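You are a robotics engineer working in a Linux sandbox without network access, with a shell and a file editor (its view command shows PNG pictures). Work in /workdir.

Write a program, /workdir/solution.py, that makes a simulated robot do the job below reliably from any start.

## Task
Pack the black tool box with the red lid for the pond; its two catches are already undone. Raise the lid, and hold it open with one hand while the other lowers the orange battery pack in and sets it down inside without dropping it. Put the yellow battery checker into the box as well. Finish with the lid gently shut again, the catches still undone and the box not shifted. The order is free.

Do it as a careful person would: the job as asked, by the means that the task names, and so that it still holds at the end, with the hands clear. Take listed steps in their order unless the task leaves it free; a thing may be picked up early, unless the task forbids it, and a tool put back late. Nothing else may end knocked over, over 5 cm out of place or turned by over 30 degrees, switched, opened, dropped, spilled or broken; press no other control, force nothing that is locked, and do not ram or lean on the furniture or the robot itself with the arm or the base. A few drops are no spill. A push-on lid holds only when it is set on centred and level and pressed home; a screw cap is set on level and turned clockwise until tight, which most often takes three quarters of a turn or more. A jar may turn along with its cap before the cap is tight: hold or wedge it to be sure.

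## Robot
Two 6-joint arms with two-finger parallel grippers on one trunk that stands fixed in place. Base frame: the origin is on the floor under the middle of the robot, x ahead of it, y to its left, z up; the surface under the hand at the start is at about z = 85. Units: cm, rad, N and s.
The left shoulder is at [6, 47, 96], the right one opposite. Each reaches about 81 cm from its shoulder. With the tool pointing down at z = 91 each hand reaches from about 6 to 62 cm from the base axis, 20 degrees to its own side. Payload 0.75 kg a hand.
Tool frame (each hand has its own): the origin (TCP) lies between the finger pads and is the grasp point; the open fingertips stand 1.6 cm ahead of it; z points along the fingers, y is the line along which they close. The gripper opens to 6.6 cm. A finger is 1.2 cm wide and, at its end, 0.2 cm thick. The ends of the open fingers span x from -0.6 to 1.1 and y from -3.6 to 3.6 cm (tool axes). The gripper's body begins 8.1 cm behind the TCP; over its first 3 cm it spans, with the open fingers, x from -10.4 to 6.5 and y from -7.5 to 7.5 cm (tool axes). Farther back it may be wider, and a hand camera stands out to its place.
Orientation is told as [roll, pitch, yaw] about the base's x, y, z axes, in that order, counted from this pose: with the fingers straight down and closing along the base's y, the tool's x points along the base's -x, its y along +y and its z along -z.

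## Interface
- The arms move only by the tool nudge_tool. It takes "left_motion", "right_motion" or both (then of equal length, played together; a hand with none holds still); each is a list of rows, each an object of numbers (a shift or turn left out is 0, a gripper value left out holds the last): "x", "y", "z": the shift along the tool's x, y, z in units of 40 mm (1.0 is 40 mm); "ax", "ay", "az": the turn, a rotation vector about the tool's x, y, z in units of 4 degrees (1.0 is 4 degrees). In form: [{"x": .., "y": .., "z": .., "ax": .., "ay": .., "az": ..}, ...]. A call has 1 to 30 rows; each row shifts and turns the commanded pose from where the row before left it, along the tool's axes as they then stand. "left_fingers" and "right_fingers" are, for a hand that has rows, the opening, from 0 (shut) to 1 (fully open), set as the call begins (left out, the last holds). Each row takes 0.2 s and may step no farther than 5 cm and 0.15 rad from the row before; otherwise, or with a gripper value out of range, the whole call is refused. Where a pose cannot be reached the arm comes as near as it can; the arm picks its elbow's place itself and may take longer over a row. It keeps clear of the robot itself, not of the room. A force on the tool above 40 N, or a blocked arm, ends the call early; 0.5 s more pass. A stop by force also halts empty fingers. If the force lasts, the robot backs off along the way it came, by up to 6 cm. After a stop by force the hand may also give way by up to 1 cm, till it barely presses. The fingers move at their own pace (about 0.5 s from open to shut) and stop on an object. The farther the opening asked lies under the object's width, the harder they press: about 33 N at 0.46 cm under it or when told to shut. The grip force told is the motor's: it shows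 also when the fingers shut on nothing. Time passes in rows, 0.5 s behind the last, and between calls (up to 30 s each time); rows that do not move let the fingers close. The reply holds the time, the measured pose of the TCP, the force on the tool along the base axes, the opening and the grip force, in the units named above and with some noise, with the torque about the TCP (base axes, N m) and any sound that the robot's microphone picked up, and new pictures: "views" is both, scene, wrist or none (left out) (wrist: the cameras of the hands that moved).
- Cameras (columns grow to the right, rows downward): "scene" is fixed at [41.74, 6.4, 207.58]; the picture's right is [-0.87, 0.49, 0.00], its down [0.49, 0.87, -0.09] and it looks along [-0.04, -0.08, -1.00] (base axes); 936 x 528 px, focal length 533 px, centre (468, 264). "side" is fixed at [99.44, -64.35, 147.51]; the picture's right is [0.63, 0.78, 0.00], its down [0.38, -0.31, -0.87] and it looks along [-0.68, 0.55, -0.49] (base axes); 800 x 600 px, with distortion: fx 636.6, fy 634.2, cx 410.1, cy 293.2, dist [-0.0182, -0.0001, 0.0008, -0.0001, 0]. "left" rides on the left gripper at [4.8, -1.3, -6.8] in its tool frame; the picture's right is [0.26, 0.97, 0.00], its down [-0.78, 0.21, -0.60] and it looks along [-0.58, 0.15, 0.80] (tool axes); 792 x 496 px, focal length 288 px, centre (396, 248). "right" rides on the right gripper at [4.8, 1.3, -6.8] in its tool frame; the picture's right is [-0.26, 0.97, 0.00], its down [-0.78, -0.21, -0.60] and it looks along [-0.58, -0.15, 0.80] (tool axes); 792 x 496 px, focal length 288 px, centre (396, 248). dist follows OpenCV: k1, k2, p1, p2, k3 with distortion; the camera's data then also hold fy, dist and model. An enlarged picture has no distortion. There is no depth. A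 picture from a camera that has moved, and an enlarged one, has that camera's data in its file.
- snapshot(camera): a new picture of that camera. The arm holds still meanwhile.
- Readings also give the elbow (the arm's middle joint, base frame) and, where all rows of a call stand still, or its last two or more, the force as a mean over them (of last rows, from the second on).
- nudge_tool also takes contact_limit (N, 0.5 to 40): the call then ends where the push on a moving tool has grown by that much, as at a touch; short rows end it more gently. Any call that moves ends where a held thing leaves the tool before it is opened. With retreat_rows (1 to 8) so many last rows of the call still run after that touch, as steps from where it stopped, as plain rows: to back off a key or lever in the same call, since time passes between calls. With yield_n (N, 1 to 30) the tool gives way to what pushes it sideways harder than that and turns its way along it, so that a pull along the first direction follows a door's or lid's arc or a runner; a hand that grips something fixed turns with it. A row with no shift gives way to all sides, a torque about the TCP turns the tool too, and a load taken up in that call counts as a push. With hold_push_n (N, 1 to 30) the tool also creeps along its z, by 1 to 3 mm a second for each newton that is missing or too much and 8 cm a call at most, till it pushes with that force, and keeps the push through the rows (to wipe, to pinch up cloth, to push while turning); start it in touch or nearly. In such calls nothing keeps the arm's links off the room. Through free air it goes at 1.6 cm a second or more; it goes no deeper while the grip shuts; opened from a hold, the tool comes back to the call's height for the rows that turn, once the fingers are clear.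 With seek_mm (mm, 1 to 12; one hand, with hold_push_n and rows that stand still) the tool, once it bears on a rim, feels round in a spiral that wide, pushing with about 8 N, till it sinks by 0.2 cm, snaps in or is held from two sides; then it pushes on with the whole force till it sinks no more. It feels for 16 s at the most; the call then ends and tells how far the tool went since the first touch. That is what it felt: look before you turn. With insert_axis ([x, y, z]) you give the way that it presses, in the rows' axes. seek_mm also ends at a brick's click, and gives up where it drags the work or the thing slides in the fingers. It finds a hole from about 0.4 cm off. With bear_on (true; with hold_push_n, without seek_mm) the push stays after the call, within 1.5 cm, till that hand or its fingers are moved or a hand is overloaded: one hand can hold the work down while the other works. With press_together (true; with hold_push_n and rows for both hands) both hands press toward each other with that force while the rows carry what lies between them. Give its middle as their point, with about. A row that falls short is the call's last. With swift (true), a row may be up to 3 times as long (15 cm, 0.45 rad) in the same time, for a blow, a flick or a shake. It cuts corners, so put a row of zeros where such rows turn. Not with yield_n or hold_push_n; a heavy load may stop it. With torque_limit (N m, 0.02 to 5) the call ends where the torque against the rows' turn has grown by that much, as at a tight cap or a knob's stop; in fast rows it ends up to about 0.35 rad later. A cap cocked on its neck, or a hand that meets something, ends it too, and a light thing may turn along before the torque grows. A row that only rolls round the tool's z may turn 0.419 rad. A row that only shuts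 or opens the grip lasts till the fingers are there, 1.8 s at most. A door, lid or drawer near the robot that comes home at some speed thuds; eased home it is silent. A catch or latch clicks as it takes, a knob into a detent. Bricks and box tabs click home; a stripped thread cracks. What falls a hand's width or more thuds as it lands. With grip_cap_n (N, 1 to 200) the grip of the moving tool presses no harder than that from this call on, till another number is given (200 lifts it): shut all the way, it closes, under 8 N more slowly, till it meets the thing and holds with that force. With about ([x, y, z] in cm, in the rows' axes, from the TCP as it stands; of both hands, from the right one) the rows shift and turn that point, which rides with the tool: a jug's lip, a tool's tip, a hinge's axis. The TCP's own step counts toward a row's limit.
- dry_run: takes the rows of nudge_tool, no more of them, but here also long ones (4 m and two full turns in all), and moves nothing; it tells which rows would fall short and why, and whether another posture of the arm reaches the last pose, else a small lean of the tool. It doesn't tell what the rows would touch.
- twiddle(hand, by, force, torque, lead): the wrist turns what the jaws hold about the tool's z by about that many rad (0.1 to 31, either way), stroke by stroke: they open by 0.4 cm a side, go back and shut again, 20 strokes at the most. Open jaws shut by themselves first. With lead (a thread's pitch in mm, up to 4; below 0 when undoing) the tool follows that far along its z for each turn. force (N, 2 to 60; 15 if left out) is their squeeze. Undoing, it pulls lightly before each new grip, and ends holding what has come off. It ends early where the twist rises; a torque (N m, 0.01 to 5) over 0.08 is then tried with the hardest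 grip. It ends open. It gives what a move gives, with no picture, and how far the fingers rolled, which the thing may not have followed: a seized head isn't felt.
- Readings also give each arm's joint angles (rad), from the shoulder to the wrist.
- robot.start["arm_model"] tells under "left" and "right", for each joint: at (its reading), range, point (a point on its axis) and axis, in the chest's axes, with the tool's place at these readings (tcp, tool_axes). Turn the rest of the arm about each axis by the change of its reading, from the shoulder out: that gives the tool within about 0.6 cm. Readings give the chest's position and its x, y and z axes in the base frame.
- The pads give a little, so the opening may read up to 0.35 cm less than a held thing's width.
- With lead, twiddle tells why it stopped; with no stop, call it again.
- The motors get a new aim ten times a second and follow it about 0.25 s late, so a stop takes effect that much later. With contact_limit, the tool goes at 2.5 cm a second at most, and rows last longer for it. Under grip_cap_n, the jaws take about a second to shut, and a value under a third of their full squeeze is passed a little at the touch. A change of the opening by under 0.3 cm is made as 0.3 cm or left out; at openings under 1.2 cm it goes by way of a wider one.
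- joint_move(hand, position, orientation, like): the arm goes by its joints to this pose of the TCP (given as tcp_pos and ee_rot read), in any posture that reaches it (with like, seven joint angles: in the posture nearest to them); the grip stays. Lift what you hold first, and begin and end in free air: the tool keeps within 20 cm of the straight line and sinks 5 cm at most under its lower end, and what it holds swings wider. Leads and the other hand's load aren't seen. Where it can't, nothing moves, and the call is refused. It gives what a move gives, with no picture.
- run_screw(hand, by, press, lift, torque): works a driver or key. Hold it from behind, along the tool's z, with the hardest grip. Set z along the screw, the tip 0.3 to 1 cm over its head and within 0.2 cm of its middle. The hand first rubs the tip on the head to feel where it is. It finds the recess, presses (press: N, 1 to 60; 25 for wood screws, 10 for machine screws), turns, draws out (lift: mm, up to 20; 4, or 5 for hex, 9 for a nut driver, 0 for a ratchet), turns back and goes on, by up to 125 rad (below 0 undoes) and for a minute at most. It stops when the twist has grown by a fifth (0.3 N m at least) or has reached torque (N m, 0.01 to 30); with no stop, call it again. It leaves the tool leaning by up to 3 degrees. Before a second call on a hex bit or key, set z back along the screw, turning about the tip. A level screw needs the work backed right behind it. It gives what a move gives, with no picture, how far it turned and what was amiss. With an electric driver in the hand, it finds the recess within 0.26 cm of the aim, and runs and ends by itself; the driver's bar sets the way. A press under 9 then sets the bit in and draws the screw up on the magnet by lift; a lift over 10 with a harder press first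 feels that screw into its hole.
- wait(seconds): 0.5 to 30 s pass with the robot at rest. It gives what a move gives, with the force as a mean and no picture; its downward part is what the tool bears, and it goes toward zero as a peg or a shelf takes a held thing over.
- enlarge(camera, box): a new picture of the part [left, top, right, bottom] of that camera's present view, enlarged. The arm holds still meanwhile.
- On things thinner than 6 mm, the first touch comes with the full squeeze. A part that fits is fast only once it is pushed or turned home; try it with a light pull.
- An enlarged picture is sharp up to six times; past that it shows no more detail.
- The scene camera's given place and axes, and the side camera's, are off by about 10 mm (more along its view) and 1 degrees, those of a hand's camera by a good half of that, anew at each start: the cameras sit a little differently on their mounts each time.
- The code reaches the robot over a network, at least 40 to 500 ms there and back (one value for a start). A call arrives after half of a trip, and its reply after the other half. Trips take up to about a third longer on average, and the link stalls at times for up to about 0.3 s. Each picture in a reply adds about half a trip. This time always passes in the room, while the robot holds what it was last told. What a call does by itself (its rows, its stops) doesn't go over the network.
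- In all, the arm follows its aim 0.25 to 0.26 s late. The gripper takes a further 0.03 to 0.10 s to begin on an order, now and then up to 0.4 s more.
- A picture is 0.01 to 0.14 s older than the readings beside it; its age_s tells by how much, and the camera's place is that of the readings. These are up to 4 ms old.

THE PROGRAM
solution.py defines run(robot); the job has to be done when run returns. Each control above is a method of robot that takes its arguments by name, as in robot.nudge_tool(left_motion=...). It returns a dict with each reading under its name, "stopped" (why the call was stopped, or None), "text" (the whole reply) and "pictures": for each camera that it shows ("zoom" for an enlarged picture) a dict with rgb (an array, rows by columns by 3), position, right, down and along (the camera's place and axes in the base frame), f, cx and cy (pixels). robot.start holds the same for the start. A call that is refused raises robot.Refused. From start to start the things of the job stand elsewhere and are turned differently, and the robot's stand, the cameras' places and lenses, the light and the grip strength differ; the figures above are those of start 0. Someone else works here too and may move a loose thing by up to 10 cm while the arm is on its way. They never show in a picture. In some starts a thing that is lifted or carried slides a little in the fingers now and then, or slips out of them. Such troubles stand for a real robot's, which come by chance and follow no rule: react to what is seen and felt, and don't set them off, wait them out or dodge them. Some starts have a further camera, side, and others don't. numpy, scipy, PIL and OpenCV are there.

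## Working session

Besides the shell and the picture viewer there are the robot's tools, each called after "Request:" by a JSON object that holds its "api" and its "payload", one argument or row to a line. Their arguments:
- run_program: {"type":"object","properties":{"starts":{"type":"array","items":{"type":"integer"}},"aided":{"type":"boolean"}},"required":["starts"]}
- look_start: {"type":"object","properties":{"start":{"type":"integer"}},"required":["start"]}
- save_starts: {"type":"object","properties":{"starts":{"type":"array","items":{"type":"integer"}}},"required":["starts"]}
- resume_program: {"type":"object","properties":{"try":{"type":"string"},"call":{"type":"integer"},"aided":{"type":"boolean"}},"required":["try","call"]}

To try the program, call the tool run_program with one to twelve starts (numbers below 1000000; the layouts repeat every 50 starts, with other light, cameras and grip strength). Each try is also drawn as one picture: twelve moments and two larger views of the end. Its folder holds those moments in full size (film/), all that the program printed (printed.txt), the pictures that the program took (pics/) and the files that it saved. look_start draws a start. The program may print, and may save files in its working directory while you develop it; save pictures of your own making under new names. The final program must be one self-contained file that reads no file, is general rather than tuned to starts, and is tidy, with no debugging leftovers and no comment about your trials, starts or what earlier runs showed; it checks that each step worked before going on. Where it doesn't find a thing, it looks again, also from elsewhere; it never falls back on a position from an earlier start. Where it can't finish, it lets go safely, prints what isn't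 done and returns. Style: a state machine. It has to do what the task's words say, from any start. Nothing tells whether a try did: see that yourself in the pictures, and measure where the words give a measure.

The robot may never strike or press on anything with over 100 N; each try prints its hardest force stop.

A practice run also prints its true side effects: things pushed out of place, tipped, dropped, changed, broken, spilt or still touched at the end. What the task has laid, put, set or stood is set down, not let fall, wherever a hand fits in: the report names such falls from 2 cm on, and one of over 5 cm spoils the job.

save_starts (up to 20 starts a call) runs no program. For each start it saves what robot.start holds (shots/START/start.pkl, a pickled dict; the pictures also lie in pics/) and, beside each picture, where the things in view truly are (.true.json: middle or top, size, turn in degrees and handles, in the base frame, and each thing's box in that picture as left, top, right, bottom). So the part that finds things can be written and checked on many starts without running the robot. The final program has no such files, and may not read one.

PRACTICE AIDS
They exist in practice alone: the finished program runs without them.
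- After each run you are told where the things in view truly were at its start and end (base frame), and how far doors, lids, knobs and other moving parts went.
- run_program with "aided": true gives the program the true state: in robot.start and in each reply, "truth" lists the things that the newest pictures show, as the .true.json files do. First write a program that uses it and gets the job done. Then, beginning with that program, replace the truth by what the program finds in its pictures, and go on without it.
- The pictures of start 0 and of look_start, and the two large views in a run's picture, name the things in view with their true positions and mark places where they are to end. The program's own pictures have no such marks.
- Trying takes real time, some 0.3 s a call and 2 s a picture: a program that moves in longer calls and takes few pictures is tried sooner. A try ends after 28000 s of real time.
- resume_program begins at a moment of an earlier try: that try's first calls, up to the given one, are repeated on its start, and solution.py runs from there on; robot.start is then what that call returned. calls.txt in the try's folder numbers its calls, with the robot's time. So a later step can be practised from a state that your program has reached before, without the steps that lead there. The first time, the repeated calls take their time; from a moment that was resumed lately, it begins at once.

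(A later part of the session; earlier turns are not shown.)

```bash
cd /workdir/dev && cat p6_plan.py
```

```text
# ---------------------------------------------------------------- planning

CLUTTER_TOP = BENCH_Z + 13.5


def outside(a, b):
    """Signed distance from a prism, given the signed distances from its side and from its ends."""
    return np.hypot(np.maximum(a, 0), np.maximum(b, 0)) + np.minimum(np.maximum(a, b), 0)


def block_distance(p, block):
    d = np.abs(p - block.mean(0)) - (block[1] - block[0]) / 2
    return outside(outside(d[..., 0], d[..., 1]), d[..., 2])


def tub_distance(p, block, plate):
    """Distance from the four walls of a block and from its plate at the height plate."""
    d = np.abs(p - block.mean(0)) - (block[1] - block[0]) / 2
    ring = outside(d[..., 0], d[..., 1])
    walls = outside(np.abs(ring + WALL / 2) - WALL / 2, d[..., 2])
    return walls if plate is None else np.minimum(walls, outside(ring, np.abs(p[..., 2] - plate) - WALL / 2))


def ball_gaps(centres, radii, others, other_radii):
    """For each ball, the gap to the nearest of the others."""
    square = (centres ** 2).sum(-1)[..., None] - 2 * centres @ others.T + (others ** 2).sum(-1)
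    return (np.sqrt(np.maximum(square, 0)) - other_radii).min(-1) - radii


class Room:
    """What an arm keeps clear of: the box with its lid at an angle, and balls over other things."""

    def __init__(self, box, angle, balls=(), clutter=None):
        self.box, self.angle, self.balls, self.clutter = box, angle, list(balls), clutter

    def body_gaps(self, centres, radii):
        p = apply(inv(self.box), centres)
        p[..., 1] = np.abs(p[..., 1])
        return np.minimum(tub_distance(p, BODY, None), block_distance(p, CATCHES[1])) - radii

    def lid_gaps(self, centres, radii):
        p = apply(inv(self.box @ lid_swing(self.angle)), centres)
        return np.minimum.reduce([tub_distance(p, LID, LID_TOP - WALL / 2), block_distance(p, LID_FRONT),
                                  block_distance(p, HANDLE)]) - radii

    def gaps(self, centres, radii):
        gaps = np.minimum(self.body_gaps(centres, radii), self.lid_gaps(centres, radii))
        for others in self.balls:
            gaps = np.minimum(gaps, ball_gaps(centres, radii, *others))
        return gaps

    def bench_gaps(self, centres, radii):
        """Gaps to the bench and to whatever else stands on it."""
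        gaps = centres[..., 2] - BENCH_Z
        if self.clutter is not None:
            gaps = np.minimum(gaps, outside(self.clutter(centres), centres[..., 2] - CLUTTER_TOP))
        return gaps - radii


def optimise(score, low, high, first=1500, rounds=14, seeds=(), batch=240):
    """A good point of a score that takes many points at once, and its score."""
    rng = np.random.default_rng(0)
    low, high = np.array(low, float), np.array(high, float)
    xs = np.vstack([rng.uniform(low, high, (first, len(low))), *seeds])
    values = score(xs)
    for k in range(rounds):
        keep = np.argsort(-values)[:max(2, int(30 * 0.75 ** k))]
        xs, values = xs[keep], values[keep]
        shape = (len(xs), batch // len(xs), len(low))
        steps = 0.15 * 0.82 ** k * (high - low) * rng.normal(size=shape) * (rng.random(shape) < 0.5)
        steps[:, 0] = 0
        trials = np.clip(xs[:, None] + steps, low, high)
        results = score(trials.reshape(-1, len(low))).reshape(shape[:2])
        xs, values = trials[np.arange(len(xs)), results.argmax(1)], results.max(1)
    return xs[values.argmax()], values.max()


ANGLES = np.radians(np.arange(0, 106, 5))
STANDOFF, AJAR = 5.0, 0.12


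def lid_grips():
    """Ways to pinch the lid: what is pinched, its thickness, the opening to come with, the tool's pose."""
    def tip_at(r, point):
        return [frame(r @ rot(2, flip), point) @ shift(x=-0.3, z=-TIP) for flip in (0, np.pi)]

    for lean in np.radians(np.arange(-60, 61, 10)):
        for cock in np.radians([-30, -22, -11, 0, 11, 22, 30]):
            r = rot(1, cock) @ pointing(np.pi / 2, np.pi / 2 - lean)
            middle = np.array([0, -3.5 * np.sin(lean), BAR[:, 2].mean()])
            for pose in tip_at(r, middle + (1.2 - 0.55 * abs(cock)) * r[:, 2]):
                yield "bar", 1.74, 5.0 - 2.2 * abs(cock), pose
    for swivel in np.radians([-42, -30, -15, 0, 15, 30, 42]):
        tips = [HALF_DEPTH + 0.3 + 0.5 * abs(np.sin(swivel)), 1.9 * np.sin(swivel), LIP[:, 2].mean()]
        for pose in tip_at(pointing(np.pi + swivel, 0, np.pi / 2), tips):
            yield "lip", 0.9, 3.6, pose
    for end in (-1, 1):
        for x in (-2.0, 1.0, 4.0):
            for dip in np.radians([-35, -50, -65, -80]):
                for pose in tip_at(pointing(np.pi, dip), [x, end * (HALF_LENGTH - WALL / 2), RIM + 2.8]):
                    yield "side", WALL, 4.0, pose
        for swivel in np.radians([0, 15, 30, 45]):
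            tips = [HALF_DEPTH - WALL / 2, end * (16.2 - 2.6 * np.tan(swivel)), RIM + 2.6]
            for pose in tip_at(pointing(-end * np.pi / 2, swivel - np.pi / 2), tips):
                yield "front", WALL, 4.0, pose


class Hold:
    """One arm's pinch on the lid. At each of ANGLES: the arm's angles q, whether it can be there (ok),
    whether it can also come and go there (door), and how near its limits it is (strain)."""

    def __init__(self, hand, kin, box, bend, part, thickness, opening, grip):
        self.hand, self.bend, self.part = hand, bend, part
        self.thickness, self.opening, self.grip = thickness, opening, grip
        q = kin.inverse(box @ lid_swing(ANGLES) @ grip @ shift(z=-np.array([0, STANDOFF]))[:, None], bend)
        self.q, slack, self.worth = q[0], kin.slack(q), 0
        if slack[0].max() < 0:
            return
        self.centres, self.radii = hand_balls(kin, q, opening)
        room = Room(box, ANGLES)
        gaps = np.minimum(room.body_gaps(self.centres, self.radii), room.bench_gaps(self.centres, self.radii))
        gaps[..., :FINGERS_FROM] = np.minimum(gaps, room.lid_gaps(self.centres, self.radii) + 0.8)[..., :FINGERS_FROM]
        if part == "lip":
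            gaps[..., FINGERS_FROM:] += 4.0
        gaps, pace = gaps.min(-1), np.abs(np.gradient(self.q, axis=0)).max(-1)
        fine = (slack > 0) & (gaps > 1.2) & (pace < 0.3)
        self.ok, self.door = fine[0], fine.all(0) & (np.abs(q[0] - q[1]).max(-1) < 0.9)
        cock = abs(grip[2, 1]) if part == "bar" else 0
        self.strain = (np.clip(1 - slack[0] / 0.15, 0, 1) + np.clip(1 - (gaps[0] - 1.2) / 1.5, 0, 1)
                       + np.clip(pace / 0.15 - 1, 0, 1) + 1.5 * cock + 0.4 * (bend < 0))
        first = np.cumsum(np.diff(self.ok, prepend=False))
        for stretch in np.unique(first[self.door]):
            within = first == stretch
            self.worth = max(self.worth, (1 - 0.15 * self.strain)[within].sum() + 8 * (self.door & within)[0])


class LidWays:
    """The ways to move the lid, as a graph. A state is a hold at one of ANGLES, or the lid
    with no hand on it: shut, or lying wide open."""

    GRASP_COST = {"bar": 1.0, "lip": 1.2, "side": 1.0, "front": 1.2}

    def __init__(self, arms, box):
        groups = {}
        for hand, arm in arms.items():
            for hold in (Hold(hand, arm.kin, box, bend, *grip) for grip in lid_grips() for bend in (1, -1)):
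                if hold.worth:
                    groups.setdefault((hand, hold.part, hold.grip[1, 3] > 0), []).append(hold)
        self.holds = [hold for group in groups.values() for hold in sorted(group, key=lambda h: -h.worth)[:6]]
        n = len(ANGLES)
        self.shut, self.wide = n * len(self.holds), n * len(self.holds) + 1
        self.edges = []
        for i, a in enumerate(self.holds):
            for k in np.flatnonzero(a.ok[1:] & a.ok[:-1]):
                self.edges.append((i * n + k, i * n + k + 1, 0.01 + 0.03 * a.strain[k:k + 2].sum()))
            if a.door[0]:
                self.edges.append((self.shut, i * n, self.GRASP_COST[a.part] / 2 + 0.2 * a.strain[0]))
            if a.door[-1]:
                self.edges.append((self.wide, i * n + n - 1, 3 + self.GRASP_COST[a.part] / 2 + 0.2 * a.strain[-1]))
            for j, b in enumerate(self.holds[:i]):
                for k in np.flatnonzero((a.door & b.door)[:-1]) if a.hand != b.hand else ():
                    gap = ball_gaps(a.centres[:, k], a.radii, b.centres[:, k].reshape(-1, 3), np.tile(b.radii, 2)).min()
                    if gap > 2:
                        cost = (self.GRASP_COST[a.part] + self.GRASP_COST[b.part]) / 2
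                        self.edges.append((i * n + k, j * n + k, cost + 0.3 * (a.strain[k] + b.strain[k]) + 2 / gap))

    def parts(self, state):
        """A state's hold and the number of its angle."""
        if state >= self.shut:
            return None, 0 if state == self.shut else len(ANGLES) - 1
        return self.holds[state // len(ANGLES)], state % len(ANGLES)

    def state_near(self, hold, q):
        """The state of a hold whose arm stands at the angles q."""
        return self.holds.index(hold) * len(ANGLES) + np.where(hold.ok, np.abs(hold.q - q).sum(1), np.inf).argmin()

    def costs_from(self, state, busy=None):
        """The cost of getting to each state, and each one's forerunner, with the hand busy left out."""
        edges = [e for e in self.edges if not any(s < self.shut and self.parts(s)[0].hand == busy for s in e[:2])]
        a, b, cost = np.array(edges).reshape(-1, 3).T
        graph = csr_matrix((cost, (a.astype(int), b.astype(int))), (self.wide + 1,) * 2)
        return dijkstra(graph, False, state, return_predecessors=True)

    def least_raised(self, start):
        """The state with the lid just off the box that lies best on the way from start to the shut lid."""
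        costs = self.costs_from(start)[0] + self.costs_from(self.shut)[0]
        return costs[2:self.shut:len(ANGLES)].argmin() * len(ANGLES) + 2

    def lowest_below(self, goal, busy):
        """The state with the lowest lid from which the goal can be reached without the hand busy."""
        costs = self.costs_from(goal, busy)[0]
        if np.isfinite(costs[self.shut]):
            return self.shut
        return min(np.flatnonzero(np.isfinite(costs)), key=lambda state: (self.parts(state)[1], costs[state]))

    def way(self, start, goal, busy=None):
        costs, before = self.costs_from(goal, busy)
        if not np.isfinite(costs[start]):
            raise Trouble("no way to move the lid")
        states = [start]
        while states[-1] != goal:
            states.append(before[states[-1]])
        return states


def grasp_on(size, tilt):
    """The tool's pose in a block's frame, closing across its y, tilted about that line."""
    tilt = np.asarray(tilt, float)
    tips = max(0.7, size[2] / 2 - 0.5) + 0.5 * np.abs(np.sin(tilt))
    return shift(z=tips) @ frame(pointing(0 * tilt, np.pi / 2 - tilt)) @ shift(x=-0.3, z=-TIP)


def sliding(x, z, turn):
    """A move of the tool against what it holds, within the plane of the pads."""
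    return shift(z=TIP - 0.5) @ frame(rot(1, turn), [x, 0, z + 0.5 - TIP])


def cover_balls(size):
    """Balls that cover a block which stands on its frame's origin."""
    counts = np.ceil(np.array(size) / 3.05).astype(int)
    cell = size / counts
    centres = (np.indices(counts).reshape(3, -1).T + 0.5) * cell - [size[0] / 2, size[1] / 2, 0]
    return centres, np.full(len(centres), 0.42 * np.linalg.norm(cell))


TILTS = np.linspace(-0.7, 0.7, 15)


def plan_stow(kin, room, size, tilts=TILTS, worth=9.0, slide=np.eye(4)):
    """A way down into the box for a block: the tool's poses from the floor up, the grasp's tilt, the gap on the way.
    worth tells how well the block can be picked up at each of the tilts, slide how it has moved in the fingers."""
    load, load_radii = cover_balls(size)
    rise = np.array([0, 2.5, 5, 7.5, 10, 12.5, 15.5])
    early, late = np.clip((rise - 1) / 6.5, 0, 1), np.clip((rise - 7.5) / 8, 0, 1)

    def way(xs):
        x, y, yaw, lean = (xs[:, k, None] + early * xs[:, k + 4, None] + late * xs[:, k + 8, None] for k in range(4))
        poses = room.box @ frame(rot(2, yaw) @ rot(1, xs[:, 3, None] - lean), np.stack([x, y, FLOOR + rise + 0 * x], -1))
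        return poses, kin.inverse(poses @ grasp_on(size, xs[:, 3, None]) @ slide)

    def score(xs):
        poses, q = way(xs)
        value = np.minimum(2.5 + 20 * kin.slack(q).min(-1), 10 - 12 * np.abs(np.diff(q, axis=1)).max((1, 2)))
        value = np.minimum(value, np.interp(xs[:, 3], tilts, worth + 0 * tilts) + 0.5)
        near = value > np.sort(value)[-min(len(xs), 400)] - 1e-9
        centres, radii = hand_balls(kin, q[near], min(FULL_OPENING, size[1] + 2.0))
        gaps = np.minimum(room.gaps(centres, radii).min(-1), room.gaps(apply(poses[near], load), load_radii).min(-1) + 0.5)
        low = centres[:, 0, :FINGERS_FROM, 2] - radii[:FINGERS_FROM] - BENCH_Z - FLOOR
        value[near] = np.minimum(value[near], np.minimum(gaps.min(-1), low.min(-1) + 0.5))
        value -= 0.01 * np.linalg.norm(poses[:, 0, :3, 3] - kin.shoulder, axis=1) - 0.5
        return np.where(near, value, value - 20) - 0.02 * np.abs(xs[:, 4:] * [1, 1, 8, 8, 0.5, 0.5, 4, 4]).sum(1)

    best, value = optimise(score, [-6, -16, -3.3, tilts[0], -4, -4, -0.4, -0.3, -10, -10, -0.5, -0.5],
                           [6, 16, 3.3, tilts[-1], 4, 4, 0.4, 0.3, 10, 10, 0.5, 0.5])
    return kin.forward(way(best[None])[1][0]), best[3], value


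def plan_route(kin, room, start, goal, width, load=None, margin=4.0):
    """Joint angles that lead from start to goal well clear of the room; near the ends less will do."""
    s = np.linspace(0, 1, 29)[:, None]
    bumps = np.sin(np.pi * s * [1, 2, 3]) / [1, 1.6, 3]

    def way(xs):
        return start + s * (goal - start) + bumps @ xs.reshape(-1, 3, 6)

    def gaps_at(q):
        centres, radii = hand_balls(kin, q, width)
        tool = kin.forward(q)
        if load is not None:
            centres, radii = np.concatenate([centres, apply(tool, load[0])], -2), np.concatenate([radii, load[1]])
        own = np.linalg.norm(centres - kin.shoulder + [0, 0, 4], axis=-1) - radii - 8
        low = room.bench_gaps(centres, radii) + 1.5
        own[..., len(PALM):FINGERS_FROM] = low[..., FINGERS_FROM - 4:FINGERS_FROM] = np.inf
        return np.stack([np.minimum(room.gaps(centres, radii), own).min(-1), low.min(-1)], -1), tool[..., :3, 3]

    end_gaps, end_places = gaps_at(np.array([start, goal]))
    least_slack = min(0, kin.slack(start), kin.slack(goal)) - 0.02

    def lack(xs):
        q = way(xs)
        gaps, places = gaps_at(q)
        steps = np.linalg.norm(np.diff(places, axis=1), axis=-1) + 8 * np.abs(np.diff(q, axis=1)).max(-1)
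        gone = np.concatenate([np.zeros((len(xs), 1)), np.cumsum(steps, 1)], 1)[..., None]
        wanted = np.minimum(margin, np.minimum(end_gaps[0] + 0.12 * gone, end_gaps[1] + 0.12 * (gone[:, -1:] - gone)) - 0.3)
        short = np.maximum((wanted - gaps).max(-1), 30 * (least_slack - kin.slack(q))).clip(0)
        return short.max(1), short.mean(1), gone[:, -1, 0], gaps[..., 0].min(1)

    def score(xs):
        worst, mean, length, _ = lack(xs)
        return -worst - mean - 0.01 * length

    best = np.zeros(18)
    if lack(best[None])[0][0] > 0:
        reach = np.tile([0.6, 0.8, 0.8, 1.0, 0.8, 0.8], 3)
        seeds = np.random.default_rng(0).normal(size=(150, 18)) * reach * np.repeat([0.4, 0.1, 0.0], 6)
        best, _ = optimise(score, -reach, reach, 30, 9, [seeds], 100)
    worst, _, _, least = lack(best[None])
    if end_gaps[1, 0] < -1 or (worst[0] > 0.5 and least[0] < min(1.5, end_gaps[:, 0].min() - 0.5)):
        raise Trouble("no clear way for the arm")
    return way(best)[0]


def plan_looks(arm, room, point, near, far, count):
    """Postures, unlike each other, from which the hand's camera sees a point well."""
    rng = np.random.default_rng(0)
    n = 3000
    ray = np.column_stack([rng.uniform(-0.35, 0.35, n), rng.uniform(-0.55, -0.35, n), np.ones(n)])
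    seen = apply(arm.mount, ray / np.linalg.norm(ray, axis=1)[:, None] * rng.uniform(near, far, (n, 1)))
    r = pointing(rng.uniform(-np.pi, np.pi, n), rng.uniform(0.3, np.pi / 2, n), rng.uniform(-np.pi, np.pi, n))
    q = arm.kin.inverse(frame(r, point - (r @ seen[..., None])[..., 0]))
    q = q[(arm.kin.slack(q) > 0.1) & (np.abs(q[:, 3]) < 1.6) & (np.abs(q[:, 5]) < 2.3)]
    centres, radii = hand_balls(arm.kin, q, FULL_OPENING)
    q = q[np.minimum(room.gaps(centres, radii), room.bench_gaps(centres, radii) + 10 * (radii > 4.4)).min(-1) > 7]
    chosen = []
    while len(q) and len(chosen) < count:
        unlike = np.min([np.linalg.norm(q - c, axis=1) for c in chosen], 0) if chosen else -np.abs(q - arm.q).max(1)
        chosen.append(q[unlike.argmax()])
    return chosen


# The tool at a grasp, just short of it, and where it first looks from.
BACK = shift(z=np.array([0, -6.0, -12.0]))


def lifting(tool):
    """The two poses by which the tool takes a thing up from this one."""
    return [shift(z=2.5) @ tool, shift(z=3.0) @ tool @ shift(z=-5.5)]


def plan_picks(kin, room, pose, size, tilts=TILTS, rolls=np.radians([0, -8, 8, -16, 16])):
    """For each tilt, the best pose of the tool to grasp a block with, and its gap.
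    Where there is no room for a square grasp, the tool leans sideways by one of the rolls."""
    rolls, middle = np.tile(rolls, 2) * min(1, size[2] / 3.5), shift(z=size[2] / 2)
    turns = frame(rot(2, np.repeat([0, np.pi], len(rolls) // 2)) @ rot(0, rolls))
    turns = shift(z=np.maximum(0, 3.3 * np.abs(rolls) + 1.0 - size[2] / 2)) @ middle @ turns @ inv(middle)
    tools = pose @ turns @ grasp_on(size, tilts)[:, None]
    q = kin.inverse(np.concatenate([tools @ BACK[:, None, None], lifting(tools)]))
    centres, radii = hand_balls(kin, q, FULL_OPENING)
    low = centres[0, ..., :FINGERS_FROM, 2] - radii[:FINGERS_FROM] - BENCH_Z
    gaps = room.gaps(centres, radii)
    if pose[2, 3] > BENCH_Z + RIM:
        gaps[..., FINGERS_FROM:] += 2.5
    value = np.minimum.reduce([gaps.min((0, 3)), low.min(-1) + 1.0, 1.5 + 20 * kin.slack(q).min(0),
                               10 - 6 * np.abs(q - q[0]).max((0, 3))]).clip(max=np.where(rolls, 1.9, 3.5))
    value += 0.1 * (room.bench_gaps(centres, radii)[..., :len(PALM)].min((0, 3)).clip(-6, 2) - 2) - 3 * np.abs(rolls)
    return tools[np.arange(len(tilts)), value.argmax(1)], value.max(1)


def plan_pass(giver, taker, room, size, tilts, worth, taker_tilt):
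    """A place on the shut lid where one arm can set a block down and the other can take it up:
    the giver's pose there and the tilt of its grasp."""
    best = (0.0,)
    for x, y in [(x, y) for x in (-6, -3, 0, 3, 6) for y in (-16, -14.5, -12, -6, 0, 6, 12, 14.5, 16)]:
        for yaw in np.arange(12) * np.pi / 12:
            pose = room.box @ frame(rot(2, yaw), [x, y, LID_TOP])
            foot = apply(inv(room.box) @ pose, corners(standing_block(size)))
            centres, radii = cover_balls(size + [0, 3, 0])
            if ((np.abs(foot[:, :2]) > [HALF_DEPTH - 1, HALF_LENGTH - 1]).any()
                    or (block_distance(apply(inv(room.box) @ pose, centres), HANDLE) - radii).min() < 1):
                continue
            taking = plan_picks(taker, room, pose, size, np.array([taker_tilt]), np.zeros(1))[1][0]
            if taking < 0:
                continue
            tools, giving = plan_picks(giver, room, pose, size, tilts, np.zeros(1))
            value = np.minimum(np.minimum(giving, worth), taking) + 0.1 * (giving + worth + taking) - 0.3 * np.abs(tilts)
            best = max(best, (value.max(), tools[value.argmax()], tilts[value.argmax()]), key=lambda b: b[0])
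    if len(best) == 1:
        raise Trouble("no place on the lid that both arms reach")
    return best[1:]
```

```bash
cd /workdir/dev && sed -n 1,380p p7_job.py
```

```text
# ---------------------------------------------------------------- the job

class Thing:
    """A loose block. size is as it rests now, level the height of what it rests on. While an arm
    carries it, its entry in the belief tells how it has slid and turned between the fingers.
    berth is a place in the box (box frame) that is kept free for it."""

    def __init__(self, belief, name, size, tint):
        self.belief, self.name, self.size, self.tint = belief, name, np.array(size), tint
        self.level, self.found, self.packed, self.lost = 0.0, False, False, False
        self.carrier = self.tilt = self.seat = self.taken_at = self.berth = None
        self.clues = []

    @property
    def pose(self):
        return self.belief.place(self.name) @ shift(z=self.level)

    @property
    def slide(self):
        """How it has moved between the fingers since they closed on it."""
        return sliding(*self.belief[self.name] - self.seat)

    @property
    def grasp(self):
        """The pose of the tool that carries it, in its own frame."""
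        return grasp_on(self.size, self.tilt) @ self.slide

    def rests(self):
        """Its sizes on each of its faces, with the narrower side across."""
        return [np.append(np.sort(np.delete(self.size, k))[::-1], self.size[k]) for k in (2, 1, 0)]

    def balls(self, pose=None):
        centres, radii = cover_balls(self.size)
        return apply(self.pose if pose is None else pose, centres), radii

    def fills(self, arm):
        """Whether the fingers stand as wide as they do around it."""
        return abs(arm.width - self.size[1]) < 0.6

    def leave(self):
        """Note that it has left the hand."""
        pose = self.carrier.pose @ inv(self.grasp)
        self.belief.restart(self.name, [*pose[:2, 3], yaw_of(pose)], [0.6, 0.6, 0.06])
        self.clues, self.found = [np.append(pose[:2, 3], BENCH_Z)], False
        self.carrier.load, self.carrier = None, None


class Workplace:
    """The arms, the box and the things, and the ways to see and to handle them."""

    def __init__(self, robot):
        self.robot, self.belief = robot, Belief()
        self.arms = {hand: Arm(robot, self.belief, hand) for hand in ("left", "right")}
        self.things = [Thing(self.belief, "pack", [5.8, 2.8, 5.1], orangeness),
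                       Thing(self.belief, "checker", [8.2, 5.2, 2.2], yellowness)]
        self.clutter = self.ways = self.lid_state = None
        self.box_touched, self.shut_gently, self.aside = False, True, 0.0

    @property
    def hold(self):
        return None if self.lid_state is None else self.ways.parts(self.lid_state)[0]

    def other(self, arm):
        return next(a for a in self.arms.values() if a is not arm)

    def holds_lid(self, arm):
        return self.hold is not None and self.hold.hand == arm.hand

    def free_arms(self):
        return [arm for arm in self.arms.values() if arm.load is None and not self.holds_lid(arm)]

    def box_error(self):
        """How far the box's corners are from its station: where it first stood, unless it was drawn aside."""
        return np.linalg.norm(apply(self.belief.place("box") - self.belief.place("station"), corners(BODY)), axis=1).max()

    # ---- moving

    def room(self, arm, but=None):
        balls = [self.other(arm).balls()]
        balls += [t.balls() for t in self.things if t.found and t.carrier is None and t is not but]
        return Room(self.belief.place("box"), self.belief["lid"][0], balls, self.clutter)

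    def travel(self, arm, q, opening=None, margin=4.0):
        """Go to true angles by a clear way; a wrist that has to turn over does so high above the bench."""
        if q[4] * arm.q[4] < 0:
            rolls = q if q[4] < 0 else arm.q
            self.travel(arm, np.array([*arm.home[:3], rolls[3], np.copysign(0.45, arm.q[4]), rolls[5]]), opening)
            arm.flip_wrist()
        path = plan_route(arm.kin, self.room(arm), arm.q, q, max(arm.width, opening or 0), arm.load, margin)
        arm.lead *= 0.5
        arm.trail = []
        arm.follow(path[1:], 3.0 if arm.load is None else 2.2, pause=1, fingers=opening)

    def park(self, arm):
        if np.abs(arm.readings - arm.home).max() > 0.1:
            self.travel(arm, arm.home + arm.error())
            arm.check_command()

    # ---- looking

    def mask_arms(self, view, arms):
        for arm in arms:
            centres, radii = arm.balls()
            view.cover_balls(apply(inv(view.camera()), centres), radii + 1.0)
        return view

    def mask_box(self, view, level):
        """The picture without what the box hides of things that rest at this level."""
        view = copy.copy(view)
        if level < RIM:
            view.cover_block(inv(view.camera()) @ self.belief.place("lid"), LID)
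            for wall in UPPER_WALLS:
                view.cover_block(inv(view.camera()) @ self.belief.place("box"), wall)
        return view

    def hand_view(self, arm):
        return self.mask_arms(arm.look(), [self.other(arm)])

    def scene_view(self, around=None):
        """A picture of the fixed camera, whole or enlarged around some points."""
        if around is None:
            view = View(self.robot.snapshot(camera="scene")["pictures"]["scene"])
        else:
            whole = View(self.robot.start["pictures"]["scene"])
            pixels = whole.project(apply(inv(whole.pose @ twist(self.belief["scene"])), around))
            window = np.clip([pixels.min(0) - 20, pixels.max(0) + 20], 0, whole.free.shape[::-1])
            view = View(self.robot.enlarge(camera="scene", box=[int(c) for c in window.ravel()])["pictures"]["zoom"])
        view.camera = lambda: view.pose @ twist(self.belief["scene"])
        return self.mask_arms(view, self.arms.values())

    def hand_views(self, clues=()):
        """Pictures by the free hands: from where they are, of the clues, then of one part of the bench after another."""
        for arm in self.free_arms():
            yield self.hand_view(arm)
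        bench = [np.array([x, side * y, BENCH_Z]) for x, y in ((42, 30), (42, 0), (25, 20), (42, 60), (62, 25))
                 for side in (1, -1)]
        for k, point in enumerate([*clues, *bench]):
            for arm in sorted(self.free_arms(), key=lambda a: -a.side * point[1])[:1]:
                for q in plan_looks(arm, self.room(arm), point, 28, 48, 2 if k < len(clues) else 1):
                    self.travel(arm, q, margin=7)
                    yield self.hand_view(arm)

    def see_lid(self, view):
        """Measure the lid's pose in a picture; gives the number of edge points that agree."""
        fit = self.belief.observe(view, redness(view), lid_edges,
                                  lambda: inv(view.camera()) @ self.belief.place("lid"), 0.03, 0.4)
        return fit.good * fit.count

    def see_lid_from_above(self):
        return (self.see_lid(self.scene_view(apply(self.belief.place("lid"), corners(LID))))
                or self.see_lid(self.scene_view()))

    def see_lid_anew(self):
        """Look at the lid when it may have moved a little, or turned in the pinch while the box slid under it."""
        belief = self.belief
        belief.loosen("box", [0.4, 0.4, 0.015])
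        belief.loosen("lid", [0.03])
        if self.hold is not None:
            ends = belief.place("box") @ lid_swing(belief["lid"][0] + np.array([-0.05, 0.05])) @ self.hold.grip
            way = ends[1, :3, 3] - ends[0, :3, 3]
            part = 0.5 / max(0.5, abs(way[2]))
            belief.loosen_jointly(box=part * np.append(-way[:2], 0), lid=part * 0.1)
        return self.see_lid_from_above()

    def front_of(self, view):
        return frontness(view, inv(view.camera()) @ self.belief.place("box"))

    def find_shut_box(self, view):
        for place in find_boxes(view, view.camera()):
            self.belief.restart("box", place, [2, 2, 0.05])
            self.belief["box"][2] += np.pi * (self.front_of(view) < 0)
            if self.see_lid(view):
                return True
        return False

    def find_lid(self, view):
        """Find the lid again after a mishap: in the hand that holds it, or else shut or wide open."""
        belief, results = self.belief, []
        before = belief.x.copy(), belief.cov.copy()
        hold = self.hold
        for state in [self.ways.state_near(hold, self.arms[hold.hand].q)] if hold else [self.ways.shut, self.ways.wide]:
            for spread in (1.0, 3.0):
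                belief.loosen("box", spread * np.array([1, 1, 0.05]))
                belief.restart("lid", ANGLES[self.ways.parts(state)[1]], [0.08 if hold else 0.005])
                results.append((self.see_lid(view), state, belief.x, belief.cov))
                belief.x, belief.cov = before[0].copy(), before[1].copy()
        count, *best = max(results, key=lambda result: result[0])
        if count:
            self.lid_state, belief.x, belief.cov = best
        return count > 0

    def spot(self, thing, view, least=0.6):
        """Look for a thing anywhere in a picture: on the bench, and on the shut lid or in the open box."""
        image, camera, best = thing.tint(view), view.camera(), (least,)
        inner = LID_TOP if self.belief["lid"][0] < 0.1 else FLOOR
        views = {level: self.mask_box(view, level) for level in (0.0, inner)}
        for threshold in (0.42, 0.55, 0.7, 0.85, 1.0):
            for hull, area in blobs((image > threshold) & (view.free > 0), 3, 3):
                point = apply(inv(self.belief.place("box")), view.on_level(hull.mean(0), BENCH_Z + inner + 2, camera))[0]
                level = inner if (np.abs(point[:2]) < [HALF_DEPTH, HALF_LENGTH]).all() else 0.0
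                point = view.on_level(hull.mean(0), BENCH_Z + level + 2, camera)
                depth = max(apply(inv(camera), point)[0, 2], 1)
                reach = min(np.linalg.norm(point - arm.kin.shoulder) for arm in self.arms.values())
                if not 5 < area * (depth / view.f) ** 2 < 150 or reach > 80:
                    continue
                strength = np.percentile(view.sample(image, 0.8 * hull + 0.2 * hull.mean(0)), 75)
                away = min([np.linalg.norm(point - clue) for clue in thing.clues], default=0)
                for k, size in enumerate(thing.rests()):
                    match, place = match_block(views[level], camera, hull, size, BENCH_Z + level)
                    match -= 0.06 * (k > 0) + 0.6 * max(0, 0.85 - strength) + np.clip(0.005 * (away - 10), 0, 0.1)
                    best = max(best, (match, place, size, level, depth), key=lambda b: b[0])
        if len(best) > 1:
            _, place, thing.size, thing.level, depth = best
            self.belief.restart(thing.name, place, [0.6 + 0.01 * depth] * 2 + [0.15])
        return len(best) > 1

    def see_thing(self, thing, view):
        """Find a thing in a picture and measure its pose; if that fails, what was known of it stays."""
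        before = self.belief.x.copy(), self.belief.cov.copy(), thing.size, thing.level
        if self.spot(thing, view) and self.belief.observe(
                self.mask_box(view, thing.level), thing.tint(view), block_edges(thing.size),
                lambda: inv(view.camera()) @ thing.pose, 0.1, 0.6, 40).good:
            return True
        self.belief.x, self.belief.cov, thing.size, thing.level = before
        return False

    def see_load(self, thing):
        """Check that the thing is still between the fingers, and measure how it sits there."""
        arm = thing.carrier
        if not thing.fills(arm):
            raise Trouble(f"the {thing.name} has slipped")
        view, grasp = arm.look(), grasp_on(thing.size, thing.tilt)
        self.belief.loosen(thing.name, [0.5, 0.5, 0.15])
        self.belief.observe(view, thing.tint(view), block_edges(thing.size),
                            lambda: inv(grasp @ sliding(*self.belief[thing.name]) @ arm.eye()), 0.1, 0.5, 15,
                            loose=[0.07, 0, 0.04, 0, 0.2, 0])
        arm.load = thing.balls(inv(thing.grasp))

    # ---- the lid

    def pinches(self, hold):
        return abs(self.arms[hold.hand].width - hold.thickness) < 0.42

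    def pinch(self, hold):
        """Bring a free hand to the lid and close it there."""
        arm = self.arms[hold.hand]

        def target(back):
            return self.belief.place("lid") @ hold.grip @ shift(z=-back)

        if self.hold is None:
            self.park(self.other(arm))
        q = arm.kin.inverse(target(STANDOFF), hold.bend)
        self.travel(arm, q, hold.opening)
        arm.settle(q, 0.4)
        if not self.see_lid_from_above() + self.see_lid(self.hand_view(arm)):
            raise Trouble("the lid isn't where it was")
        arm.glide(target(2.0), within=0.25)
        self.see_lid(self.hand_view(arm))
        self.box_touched, self.shut_gently = True, False
        arm.glide(target(0), 0.7)
        arm.grip(0)
        if not self.pinches(hold):
            raise Trouble(f"the {arm.hand} hand missed the lid's {hold.part}")

    def unpinch(self, hold):
        arm = self.arms[hold.hand]
        arm.trail = [arm.pose @ shift(z=-STANDOFF)]
        arm.grip(hold.opening)
        arm.retreat()
        self.see_lid_anew()
        self.shut_gently = self.lid_state == self.ways.shut and not arm.heard_thud

    def lid_path(self, hold, angle, count):
        """Poses of the tool that turn the held lid to an angle and draw the box to its station."""
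        belief, parts = self.belief, np.linspace(0, 1, count + 1)[1:]
        boxes = np.array([blend(belief.place("box"), belief.place("station"), part) for part in parts])
        swings = lid_swing(belief["lid"][0] + parts * (angle - belief["lid"][0]))
        return boxes @ swings @ inv(belief.place("lid")) @ self.arms[hold.hand].pose

    def check_lid(self, hold, angle):
        """See that the held lid has come to an angle."""
        if not self.pinches(hold):
            raise Trouble("the lid slipped away")
        self.belief["box"][:], self.belief["lid"][:] = self.belief["station"], angle
        if not self.see_lid_anew():
            raise Trouble("the lid hasn't followed the hand")

    def turn_lid(self, hold, angle):
        arm, first = self.arms[hold.hand], self.belief["lid"][0]
        count = int(abs(angle - first) / 0.18) + 1
        paths = arm.angles_for(self.lid_path(hold, angle, 4 * count)).reshape(count, 4, 6)
        for path, to in zip(paths, np.linspace(first, angle, count + 1)[1:]):
            if not self.pinches(hold):
                raise Trouble("the lid slipped away")
            arm.follow(path, 0.5 if to < 0.25 else 1.3)
            arm.catch_up(path[-1], 0.7)
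        arm.settle(paths[-1, -1], 0.2, 2)
        self.check_lid(hold, angle)

    def ease_home(self, hold):
        """Lower the lid very slowly by the last bit, go on down until the hand no longer follows, and ease off."""
        arm, poses, pace = self.arms[hold.hand], self.lid_path(hold, 0, 6), 0.1 if hold.part == "lip" else 0.06
        arm.heard_thud = False
        arm.follow(arm.angles_for(poses), pace)
        heights = [np.inf, arm.pose[2, 3]]
        for depth in 0.5 * np.arange(1, 7):
            arm.follow([arm.angles_for(shift(z=-depth) @ poses[-1])], pace)
            heights.append(arm.pose[2, 3])
            if heights[-3] - heights[-1] < 0.3:
                break
        arm.follow([arm.angles_for(shift(z=-0.6) @ arm.pose)], 0.5)
        self.check_lid(hold, 0)

    def swing(self, hold, angle):
        """Turn the held lid to an angle in stages, with the other arm out of its way."""
        self.park(self.other(self.arms[hold.hand]))
        first, last = self.belief["lid"][0], max(angle, AJAR)
        for to in np.linspace(first, last, int(np.ceil(abs(last - first) / 0.45 - 0.1)) + 1)[1:]:
            self.turn_lid(hold, to)
        for _ in range(2):
            if self.box_error() > (1.2 if angle else 0.7) or abs(self.belief["lid"][0] - last) > 0.06:
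                self.turn_lid(hold, last)
        if angle == 0:
            self.ease_home(hold)

    def move_lid(self, goal):
        """Take the lid to a state of the graph."""
        busy = next((arm.hand for arm in self.arms.values() if arm.load is not None), None)
        states = self.ways.way(self.lid_state, goal, busy)
        for state, after in zip(states, states[1:] + [None]):
            old, (new, k) = self.hold, self.ways.parts(state)
            if new is not old and new is not None:
                self.pinch(new)
            self.lid_state = state
            if new is not old and old is not None:
                self.unpinch(old)
            last = after is None or self.ways.parts(after)[0] is not new
            if new is old and new is not None and last and (k == 0 or abs(self.belief["lid"][0] - ANGLES[k]) > 0.07):
                self.swing(new, ANGLES[k])

    def map_lid(self):
        """Work out the ways to move the lid of the shut box at its station."""
        self.ways = LidWays(self.arms, self.belief.place("station"))
        self.lid_state = self.ways.shut

    def draw_box(self, by):
        """Draw the box to the left or right by its lid, just raised, and leave it there shut."""
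        self.move_lid(self.ways.least_raised(self.lid_state))
        count = int(abs(by) / 2.5) + 1
        for _ in range(count):
            for name in ["station"] + [t.name for t in self.things if t.level == FLOOR]:
                self.belief[name][1] += by / count
            self.aside = round(self.aside + by / count, 3)
            self.turn_lid(self.hold, AJAR)
        self.move_lid(self.ways.shut)
        self.map_lid()

    # ---- the things

    def pick(self, arm, thing, tilt):
        """Take a thing up, with the tool tilted about the line along which it closes.
        Gives false, with the hand drawn back, if the thing turns out to have been moved."""
        def grasp():
            return plan_picks(arm.kin, self.room(arm, thing), thing.pose, thing.size, np.array([tilt]))[0][0]

        tool, size = grasp(), thing.size
        self.travel(arm, arm.kin.inverse(tool @ BACK[-1]), FULL_OPENING)
        for back in BACK[-2::-1]:
            thing.clues, before = [thing.pose[:3, 3]], thing.pose
            thing.found = self.see_thing(thing, self.hand_view(arm))
            if not thing.found or gap(before, thing.pose)[0] > 2 or (size != thing.size).any():
                arm.retreat()
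                return False
            turn = wrap(yaw_of(thing.pose) - yaw_of(before), np.pi)
            if abs(turn) > 0.3:
                arm.retreat()
                return False
            tool = frame(rot(2, yaw_of(before) + turn), thing.pose[:3, 3]) @ inv(before) @ tool
```

```bash
cd /workdir/dev && sed -n 380,730p p7_job.py
```

```text
            tool = frame(rot(2, yaw_of(before) + turn), thing.pose[:3, 3]) @ inv(before) @ tool
            arm.glide(tool @ back, 1.5 if back[2, 3] else 0.8, tries=3)
        arm.grip(0)
        if not thing.fills(arm):
            thing.found = False
            raise Trouble(f"the {thing.name} isn't between the fingers")
        thing.carrier, thing.tilt, thing.taken_at = arm, tilt, (arm.pose, thing.level)
        thing.seat = np.zeros(3)
        self.belief.restart(thing.name, thing.seat, [0.1, 0.1, 0.01])
        self.see_load(thing)
        thing.seat = self.belief[thing.name] * [0, 1, 1]
        arm.trail = lifting(arm.pose)[::-1]
        arm.retreat()
        self.see_load(thing)
        return True

    def set_down(self, thing, way, level):
        """Take a thing along the tool's way, lower it till it bears on the level, let go and come back."""
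        arm, q = thing.carrier, thing.carrier.kin.inverse(way[0])
        self.travel(arm, q)
        arm.settle(q, 0.4)
        for tool in way[1:-1]:
            arm.glide(tool, 1.2, 0.4)
        self.see_load(thing)
        foot = apply(way[-1] @ inv(thing.grasp), corners(standing_block(thing.size)))[::2, 2]
        tool = shift(z=BENCH_Z + level - (foot.min() + foot.mean()) / 2) @ way[-1]
        arm.glide(shift(z=1.2) @ tool, 0.8, 0.25)
        arm.follow(arm.angles_for(shift(z=np.linspace(0.8, -0.8, 5)) @ tool), 0.5, pause=1)
        arm.trail.append(shift(z=1.2) @ tool)
        thing.leave()
        thing.level, thing.packed = level, level == FLOOR
        arm.grip(min(FULL_OPENING, thing.size[1] + 2.0))
        arm.retreat()

    def set_down_at(self, thing, tool, level):
        self.set_down(thing, lifting(tool @ thing.slide)[::-1] + [tool @ thing.slide], level)


# How a thing gets into the box: the arm that stows it, the lid's state meanwhile, its place there.
Plan = namedtuple("Plan", "cost thing placer goal berth")


class Job(Workplace):
    """The state machine: each state is a method that gives the next one."""

    PATIENCE, DEAR = 10, 11

    def __init__(self, robot):
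        super().__init__(robot)
        self.thing = self.placer = self.goal = None
        self.setbacks = self.closings = 0
        self.room_sought = False

    def run(self):
        state = self.calibrate
        while state:
            try:
                state = state()
            except (Trouble, self.robot.Refused) as trouble:
                state = self.setback(trouble, self.recover)

    def setback(self, reason, state):
        """Go on with this state after something went wrong, unless that has happened too often."""
        print(f"Setback: {reason}")
        self.setbacks += 1
        return state if self.setbacks <= self.PATIENCE else self.give_up

    def calibrate(self):
        """Measure how the hands' cameras sit, by the fingers that they see."""
        for arm in self.arms.values():
            view = View(self.robot.start["pictures"][arm.hand])
            self.belief.observe(view, darkness(view), finger_edges(arm.width), lambda: inv(arm.eye()), 0.5, 0.6)
        return self.survey

    def survey(self):
        """Find the box and measure it with both hands' cameras, which also measures the arms' errors."""
        belief, above = self.belief, self.scene_view()
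        if not self.find_shut_box(above) and not any(self.find_shut_box(view) for view in self.hand_views()):
            raise Trouble("the box isn't found")
        self.see_lid_from_above()
        bodies = [apply(belief.place("box"), corners(span(-11, 11, -21, 21, 0, 19)))]
        for thing in (t for t in self.things if not t.carrier):
            if self.spot(thing, above, 0.45):
                thing.clues = [thing.pose[:3, 3]]
                bodies.append(apply(thing.pose, corners(span(-5.5, 5.5, -4, 4, 0, 6))))
        self.clutter = clutter_map(above, above.camera(), bodies)
        front, top = self.front_of(above), belief.place("box")[:3, 3] + [0, 0, LID_TOP]
        for arm in self.arms.values():
            for q in plan_looks(arm, self.room(arm), top, 24, 40, 3):
                self.travel(arm, q, margin=7)
                view = self.hand_view(arm)
                if self.see_lid(view):
                    front += self.front_of(view)
            self.park(arm)
        belief["box"][2] += np.pi * (front < 0)
        belief.copy("box", "station")
        self.map_lid()
        return self.choose

    def find(self):
        """Find a thing with the hands' cameras, led by what the fixed camera shows."""
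        thing = self.thing
        if self.spot(thing, self.scene_view(), 0.45):
            thing.clues = [thing.pose[:3, 3], *thing.clues[:1]]
        thing.found = any(self.see_thing(thing, view) for view in self.hand_views(thing.clues))
        if thing.found:
            thing.packed &= thing.level == FLOOR
            return self.choose
        if self.hold is not None:
            self.move_lid(self.ways.shut)
        else:
            thing.lost = True
        return self.setback(f"the {thing.name} isn't found", self.choose)

    def unpacked(self):
        return [t for t in self.things if not t.packed and not t.lost]

    def fetcher(self, thing):
        return thing.carrier or min(self.arms.values(), key=lambda arm: np.linalg.norm(thing.pose[:3, 3] - arm.kin.shoulder))

    def at_hand(self, thing, arm):
        """Whether the arm has the thing or can take it up where it is, without the other's help."""
        return arm is self.fetcher(thing) or (thing.level > 0 and not thing.carrier)

    def kept_free(self, thing, box):
        return [t.balls(box @ t.berth) for t in self.unpacked() if t is not thing and t.berth is not None]

    def room_at(self, thing, k, hold=None):
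        """The room in which a thing will be handled, with the lid at the k-th of ANGLES."""
        box = self.belief.place("station")
        balls = [t.balls() for t in self.things if t.found and t is not thing] + self.kept_free(thing, box)
        return Room(box, ANGLES[k], balls + ([(hold.centres[0, k], hold.radii)] if hold else []), self.clutter)

    def room_in(self, state):
        hold, k = self.ways.parts(state)
        return self.room_at(self.thing, k, hold)

    def stowing(self, thing, placer):
        """The cheapest plan by which this arm stows the thing."""
        ways, best, taking = self.ways, Plan(np.inf, thing, placer, None, None), 9.0
        if thing.carrier is placer:
            costs = ways.costs_from(self.lid_state, placer.hand)[0]
        elif self.at_hand(thing, placer) and thing.level < RIM:
            costs = ways.costs_from(self.lid_state)[0]
        else:
            costs = ways.costs_from(ways.shut, placer.hand)[0] + 5
        costs = costs + 0.5 * ways.costs_from(ways.shut)[0]
        if not thing.carrier and thing.level == 0:
            taking = plan_picks(self.fetcher(thing).kin, self.room_at(thing, 0), thing.pose, thing.size)[1].max() + 1
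        for k in (16, 18, 20):
            states = [i * len(ANGLES) + k for i, hold in enumerate(ways.holds) if hold.hand != placer.hand]
            states = [state for state in states if np.isfinite(costs[state])]
            if not states:
                continue
            room = self.room_at(thing, k)
            way, tilt, room_left = plan_stow(placer.kin, room, thing.size)
            centres, radii = hand_balls(placer.kin, placer.kin.inverse(way), FULL_OPENING)
            for state in states:
                hold = ways.parts(state)[0]
                least = min(taking, room_left, ball_gaps(centres, radii, hold.centres[0, k], hold.radii).min() - 1)
                cost = costs[state] + 0.3 * hold.strain[k] + 2 * max(0, 2.4 - least) ** 2
                if least > 0 and cost < best.cost:
                    best = Plan(cost, thing, placer, state, inv(room.box) @ way[0] @ inv(grasp_on(thing.size, tilt)))
        return best

    def plans_for(self, things):
        """The cheapest plan for each thing. The longer one has the first choice of a place in the box."""
        plans = []
        for thing in sorted(things, key=lambda t: -t.size[0]):
            plan = self.stowing(thing, self.fetcher(thing))
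            if plan.cost > 5:
                plan = min(plan, self.stowing(thing, self.other(plan.placer)), key=lambda p: p.cost)
            thing.berth = plan.berth if len(things) > len(plans) + 1 else None
            plans.append(plan)
        return plans

    def choose(self):
        """Settle which thing comes next, which arm stows it and how the other holds the lid."""
        self.thing = next((t for t in self.things if not t.found and not t.lost), None)
        if self.thing:
            return self.find
        if not self.unpacked():
            return self.shut
        under_way = [t for t in self.unpacked() if t.carrier or t.level > 0]
        plans = self.plans_for(under_way[:1] or self.unpacked())
        if max(plan.cost for plan in plans) > self.DEAR and not under_way and not self.room_sought:
            return self.make_room
        _, self.thing, self.placer, self.goal, _ = min(plans, key=lambda p: (self.at_hand(p.thing, p.placer), p.cost))
        if self.goal is None:
            return self.put_back if self.thing.carrier else self.abandon("stow")
        if not self.at_hand(self.thing, self.placer):
            return self.pass_over
        return self.fetch if self.thing.level > RIM and not self.thing.carrier else self.open

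    def abandon(self, deed):
        """Leave the thing where it is, which may be in the box."""
        self.thing.packed = self.thing.level == FLOOR
        self.thing.lost = not self.thing.packed
        return self.setback(f"no way to {deed} the {self.thing.name}", self.choose)

    def make_room(self):
        """Draw the box aside for the time being, if the arms can work at it much better there."""
        def cost_with(by):
            job = copy.copy(self)
            job.belief = copy.deepcopy(self.belief)
            job.belief["station"][1] += by
            job.map_lid()
            return sum(min(plan.cost, 2 * self.DEAR) for plan in job.plans_for(self.unpacked())) + 0.4 * abs(by)

        self.room_sought = True
        by = min((0, -5, 5, -9, 9), key=cost_with)
        if by:
            self.draw_box(by)
        return self.choose

    def pass_over(self):
        """Set the thing on the shut lid, where the arm that is to stow it can reach it."""
        thing, giver = self.thing, self.other(self.placer)
        self.move_lid(self.ways.shut)
        self.park(self.placer)
        tilts, worth = np.array([thing.tilt]), 9.0
        if not thing.carrier:
            tilts = 1.3 * TILTS
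            worth = plan_picks(giver.kin, self.room(giver, thing), thing.pose, thing.size, tilts)[1]
        tool, tilt = plan_pass(giver.kin, self.placer.kin, Room(self.belief.place("box"), 0.0), thing.size, tilts, worth,
                               plan_stow(self.placer.kin, self.room_in(self.goal), thing.size)[1])
        if not thing.carrier and not self.pick(giver, thing, tilt):
            return self.setback(f"the {thing.name} isn't where it was", self.choose)
        self.box_touched = True
        self.set_down_at(thing, tool, LID_TOP)
        thing.found = self.see_thing(thing, self.hand_view(giver))
        self.park(giver)
        return self.choose

    def grasping(self, room):
        """The tilt of a grasp that takes the thing up in this room and also gets it down into the box, and its gap."""
        kin, thing = self.placer.kin, self.thing
        worth = plan_picks(kin, room, thing.pose, thing.size)[1]
        return plan_stow(kin, self.room_in(self.goal), thing.size, TILTS, worth)[1:]

    def open(self):
        """Raise the lid; as little as can be at first, if it would hang over the thing that is to be taken up."""
        thing, state = self.thing, self.goal
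        if not thing.carrier and (room_left := self.grasping(self.room_in(state))[1]) < 1.4:
            lower = self.ways.lowest_below(state, self.placer.hand)
            if self.grasping(self.room_in(lower))[1] > room_left + 0.4:
                state = lower
        self.move_lid(state)
        return self.stow if thing.carrier else self.fetch

    def fetch(self):
        arm, thing = self.placer, self.thing
        tilt, room_left = self.grasping(self.room(arm, thing))
        if room_left < -0.5:
            return self.abandon("grasp")
        if not self.pick(arm, thing, tilt):
            return self.setback(f"the {thing.name} isn't where it was", self.choose)
        return self.stow if self.lid_state == self.goal else self.open

    def stow(self):
        """Lower the thing into the box while the other hand holds the lid, and see that it stands there."""
        arm, thing = self.placer, self.thing
        if not self.pinches(self.hold) or not self.see_lid_anew():
            raise Trouble("the lid isn't held open")
        room = self.room(arm)
        room.balls += self.kept_free(thing, room.box)
        way, _, room_left = plan_stow(arm.kin, room, thing.size, np.array([thing.tilt]), 9.0, thing.slide)
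        if room_left < -0.5:
            return self.setback(f"the {thing.name} sits badly in the hand", self.put_back)
        self.set_down(thing, way[::-1], FLOOR)
        thing.found = self.see_thing(thing, self.hand_view(arm))
        if not thing.found:
            self.park(arm)
            thing.found = self.see_thing(thing, self.scene_view(apply(self.belief.place("box"), corners(BODY))))
        thing.packed = thing.level == FLOOR
        return self.choose

    def put_back(self):
        self.set_down_at(self.thing, *self.thing.taken_at)
        return self.choose

    def shut(self):
        """Lower the lid, take the hands away, and see that the box is shut and stands where it stood."""
        if self.aside:
            self.draw_box(-self.aside)
        self.move_lid(self.ways.shut)
        for arm in self.arms.values():
            self.park(arm)
        if not self.see_lid_anew():
            raise Trouble("the shut lid isn't seen")
        if self.closings < 3 and (self.box_error() > 1.2 or self.belief["lid"][0] > 0.05 or not self.shut_gently):
            print("The lid isn't gently shut with the box in its place; it is lifted and lowered again.")
            self.closings += 1
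            self.move_lid(self.ways.least_raised(self.lid_state))
            return self.shut
        return self.report

    def recover(self):
        """See what the hands still hold, draw them back and find the lid again."""
        for thing in (t for t in self.things if t.carrier):
            thing.carrier.grip(0)
            if not thing.fills(thing.carrier):
                thing.leave()
        if self.hold is not None and not self.pinches(self.hold):
            arm = self.arms[self.hold.hand]
            arm.trail, self.lid_state = [arm.pose @ shift(z=-STANDOFF)], None
        for arm in self.free_arms():
            arm.grip(max(arm.width + 2.0, 3.6))
        for arm in self.arms.values():
            if not self.holds_lid(arm):
                arm.retreat()
        if self.box_touched and not self.find_lid(self.scene_view()):
            if not any(self.find_lid(view) for view in self.hand_views([self.belief.place("box")[:3, 3]])):
                raise Trouble("the lid isn't found")
        for arm in self.free_arms():
            self.park(arm)
        return self.choose if self.box_touched else self.survey

    def give_up(self):
        """Set down what is carried, shut the lid and take the hands away, as far as each can be done."""
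        steps = [lambda thing=t: self.set_down_at(thing, *thing.taken_at) for t in self.things if t.carrier]
        if self.lid_state is not None:
            steps.append(lambda: self.aside and self.draw_box(-self.aside))
            steps.append(lambda: self.move_lid(self.ways.shut))
        steps.append(lambda: self.hold and self.unpinch(self.hold))
        steps += [lambda arm=a: self.park(arm) for a in self.arms.values()]
        for step in steps:
            try:
                step()
            except (Trouble, self.robot.Refused) as trouble:
                print(f"Setback: {trouble}")
        return self.report

    def report(self):
        missing = [f"the {t.name} isn't in the box" for t in self.things if not (t.packed and t.found)]
        if self.ways is not None and (self.lid_state != self.ways.shut or self.belief["lid"][0] > 0.05):
            missing.append("the lid isn't shut")
        elif not self.shut_gently:
            missing.append("the lid wasn't shut gently")
        if self.ways is not None and (self.aside or self.box_error() > 1.5):
            missing.append("the box has shifted")
        print("Not done: " + "; ".join(missing) if missing else "The box is packed and shut.")


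def run(robot):
    Job(robot).run()
```

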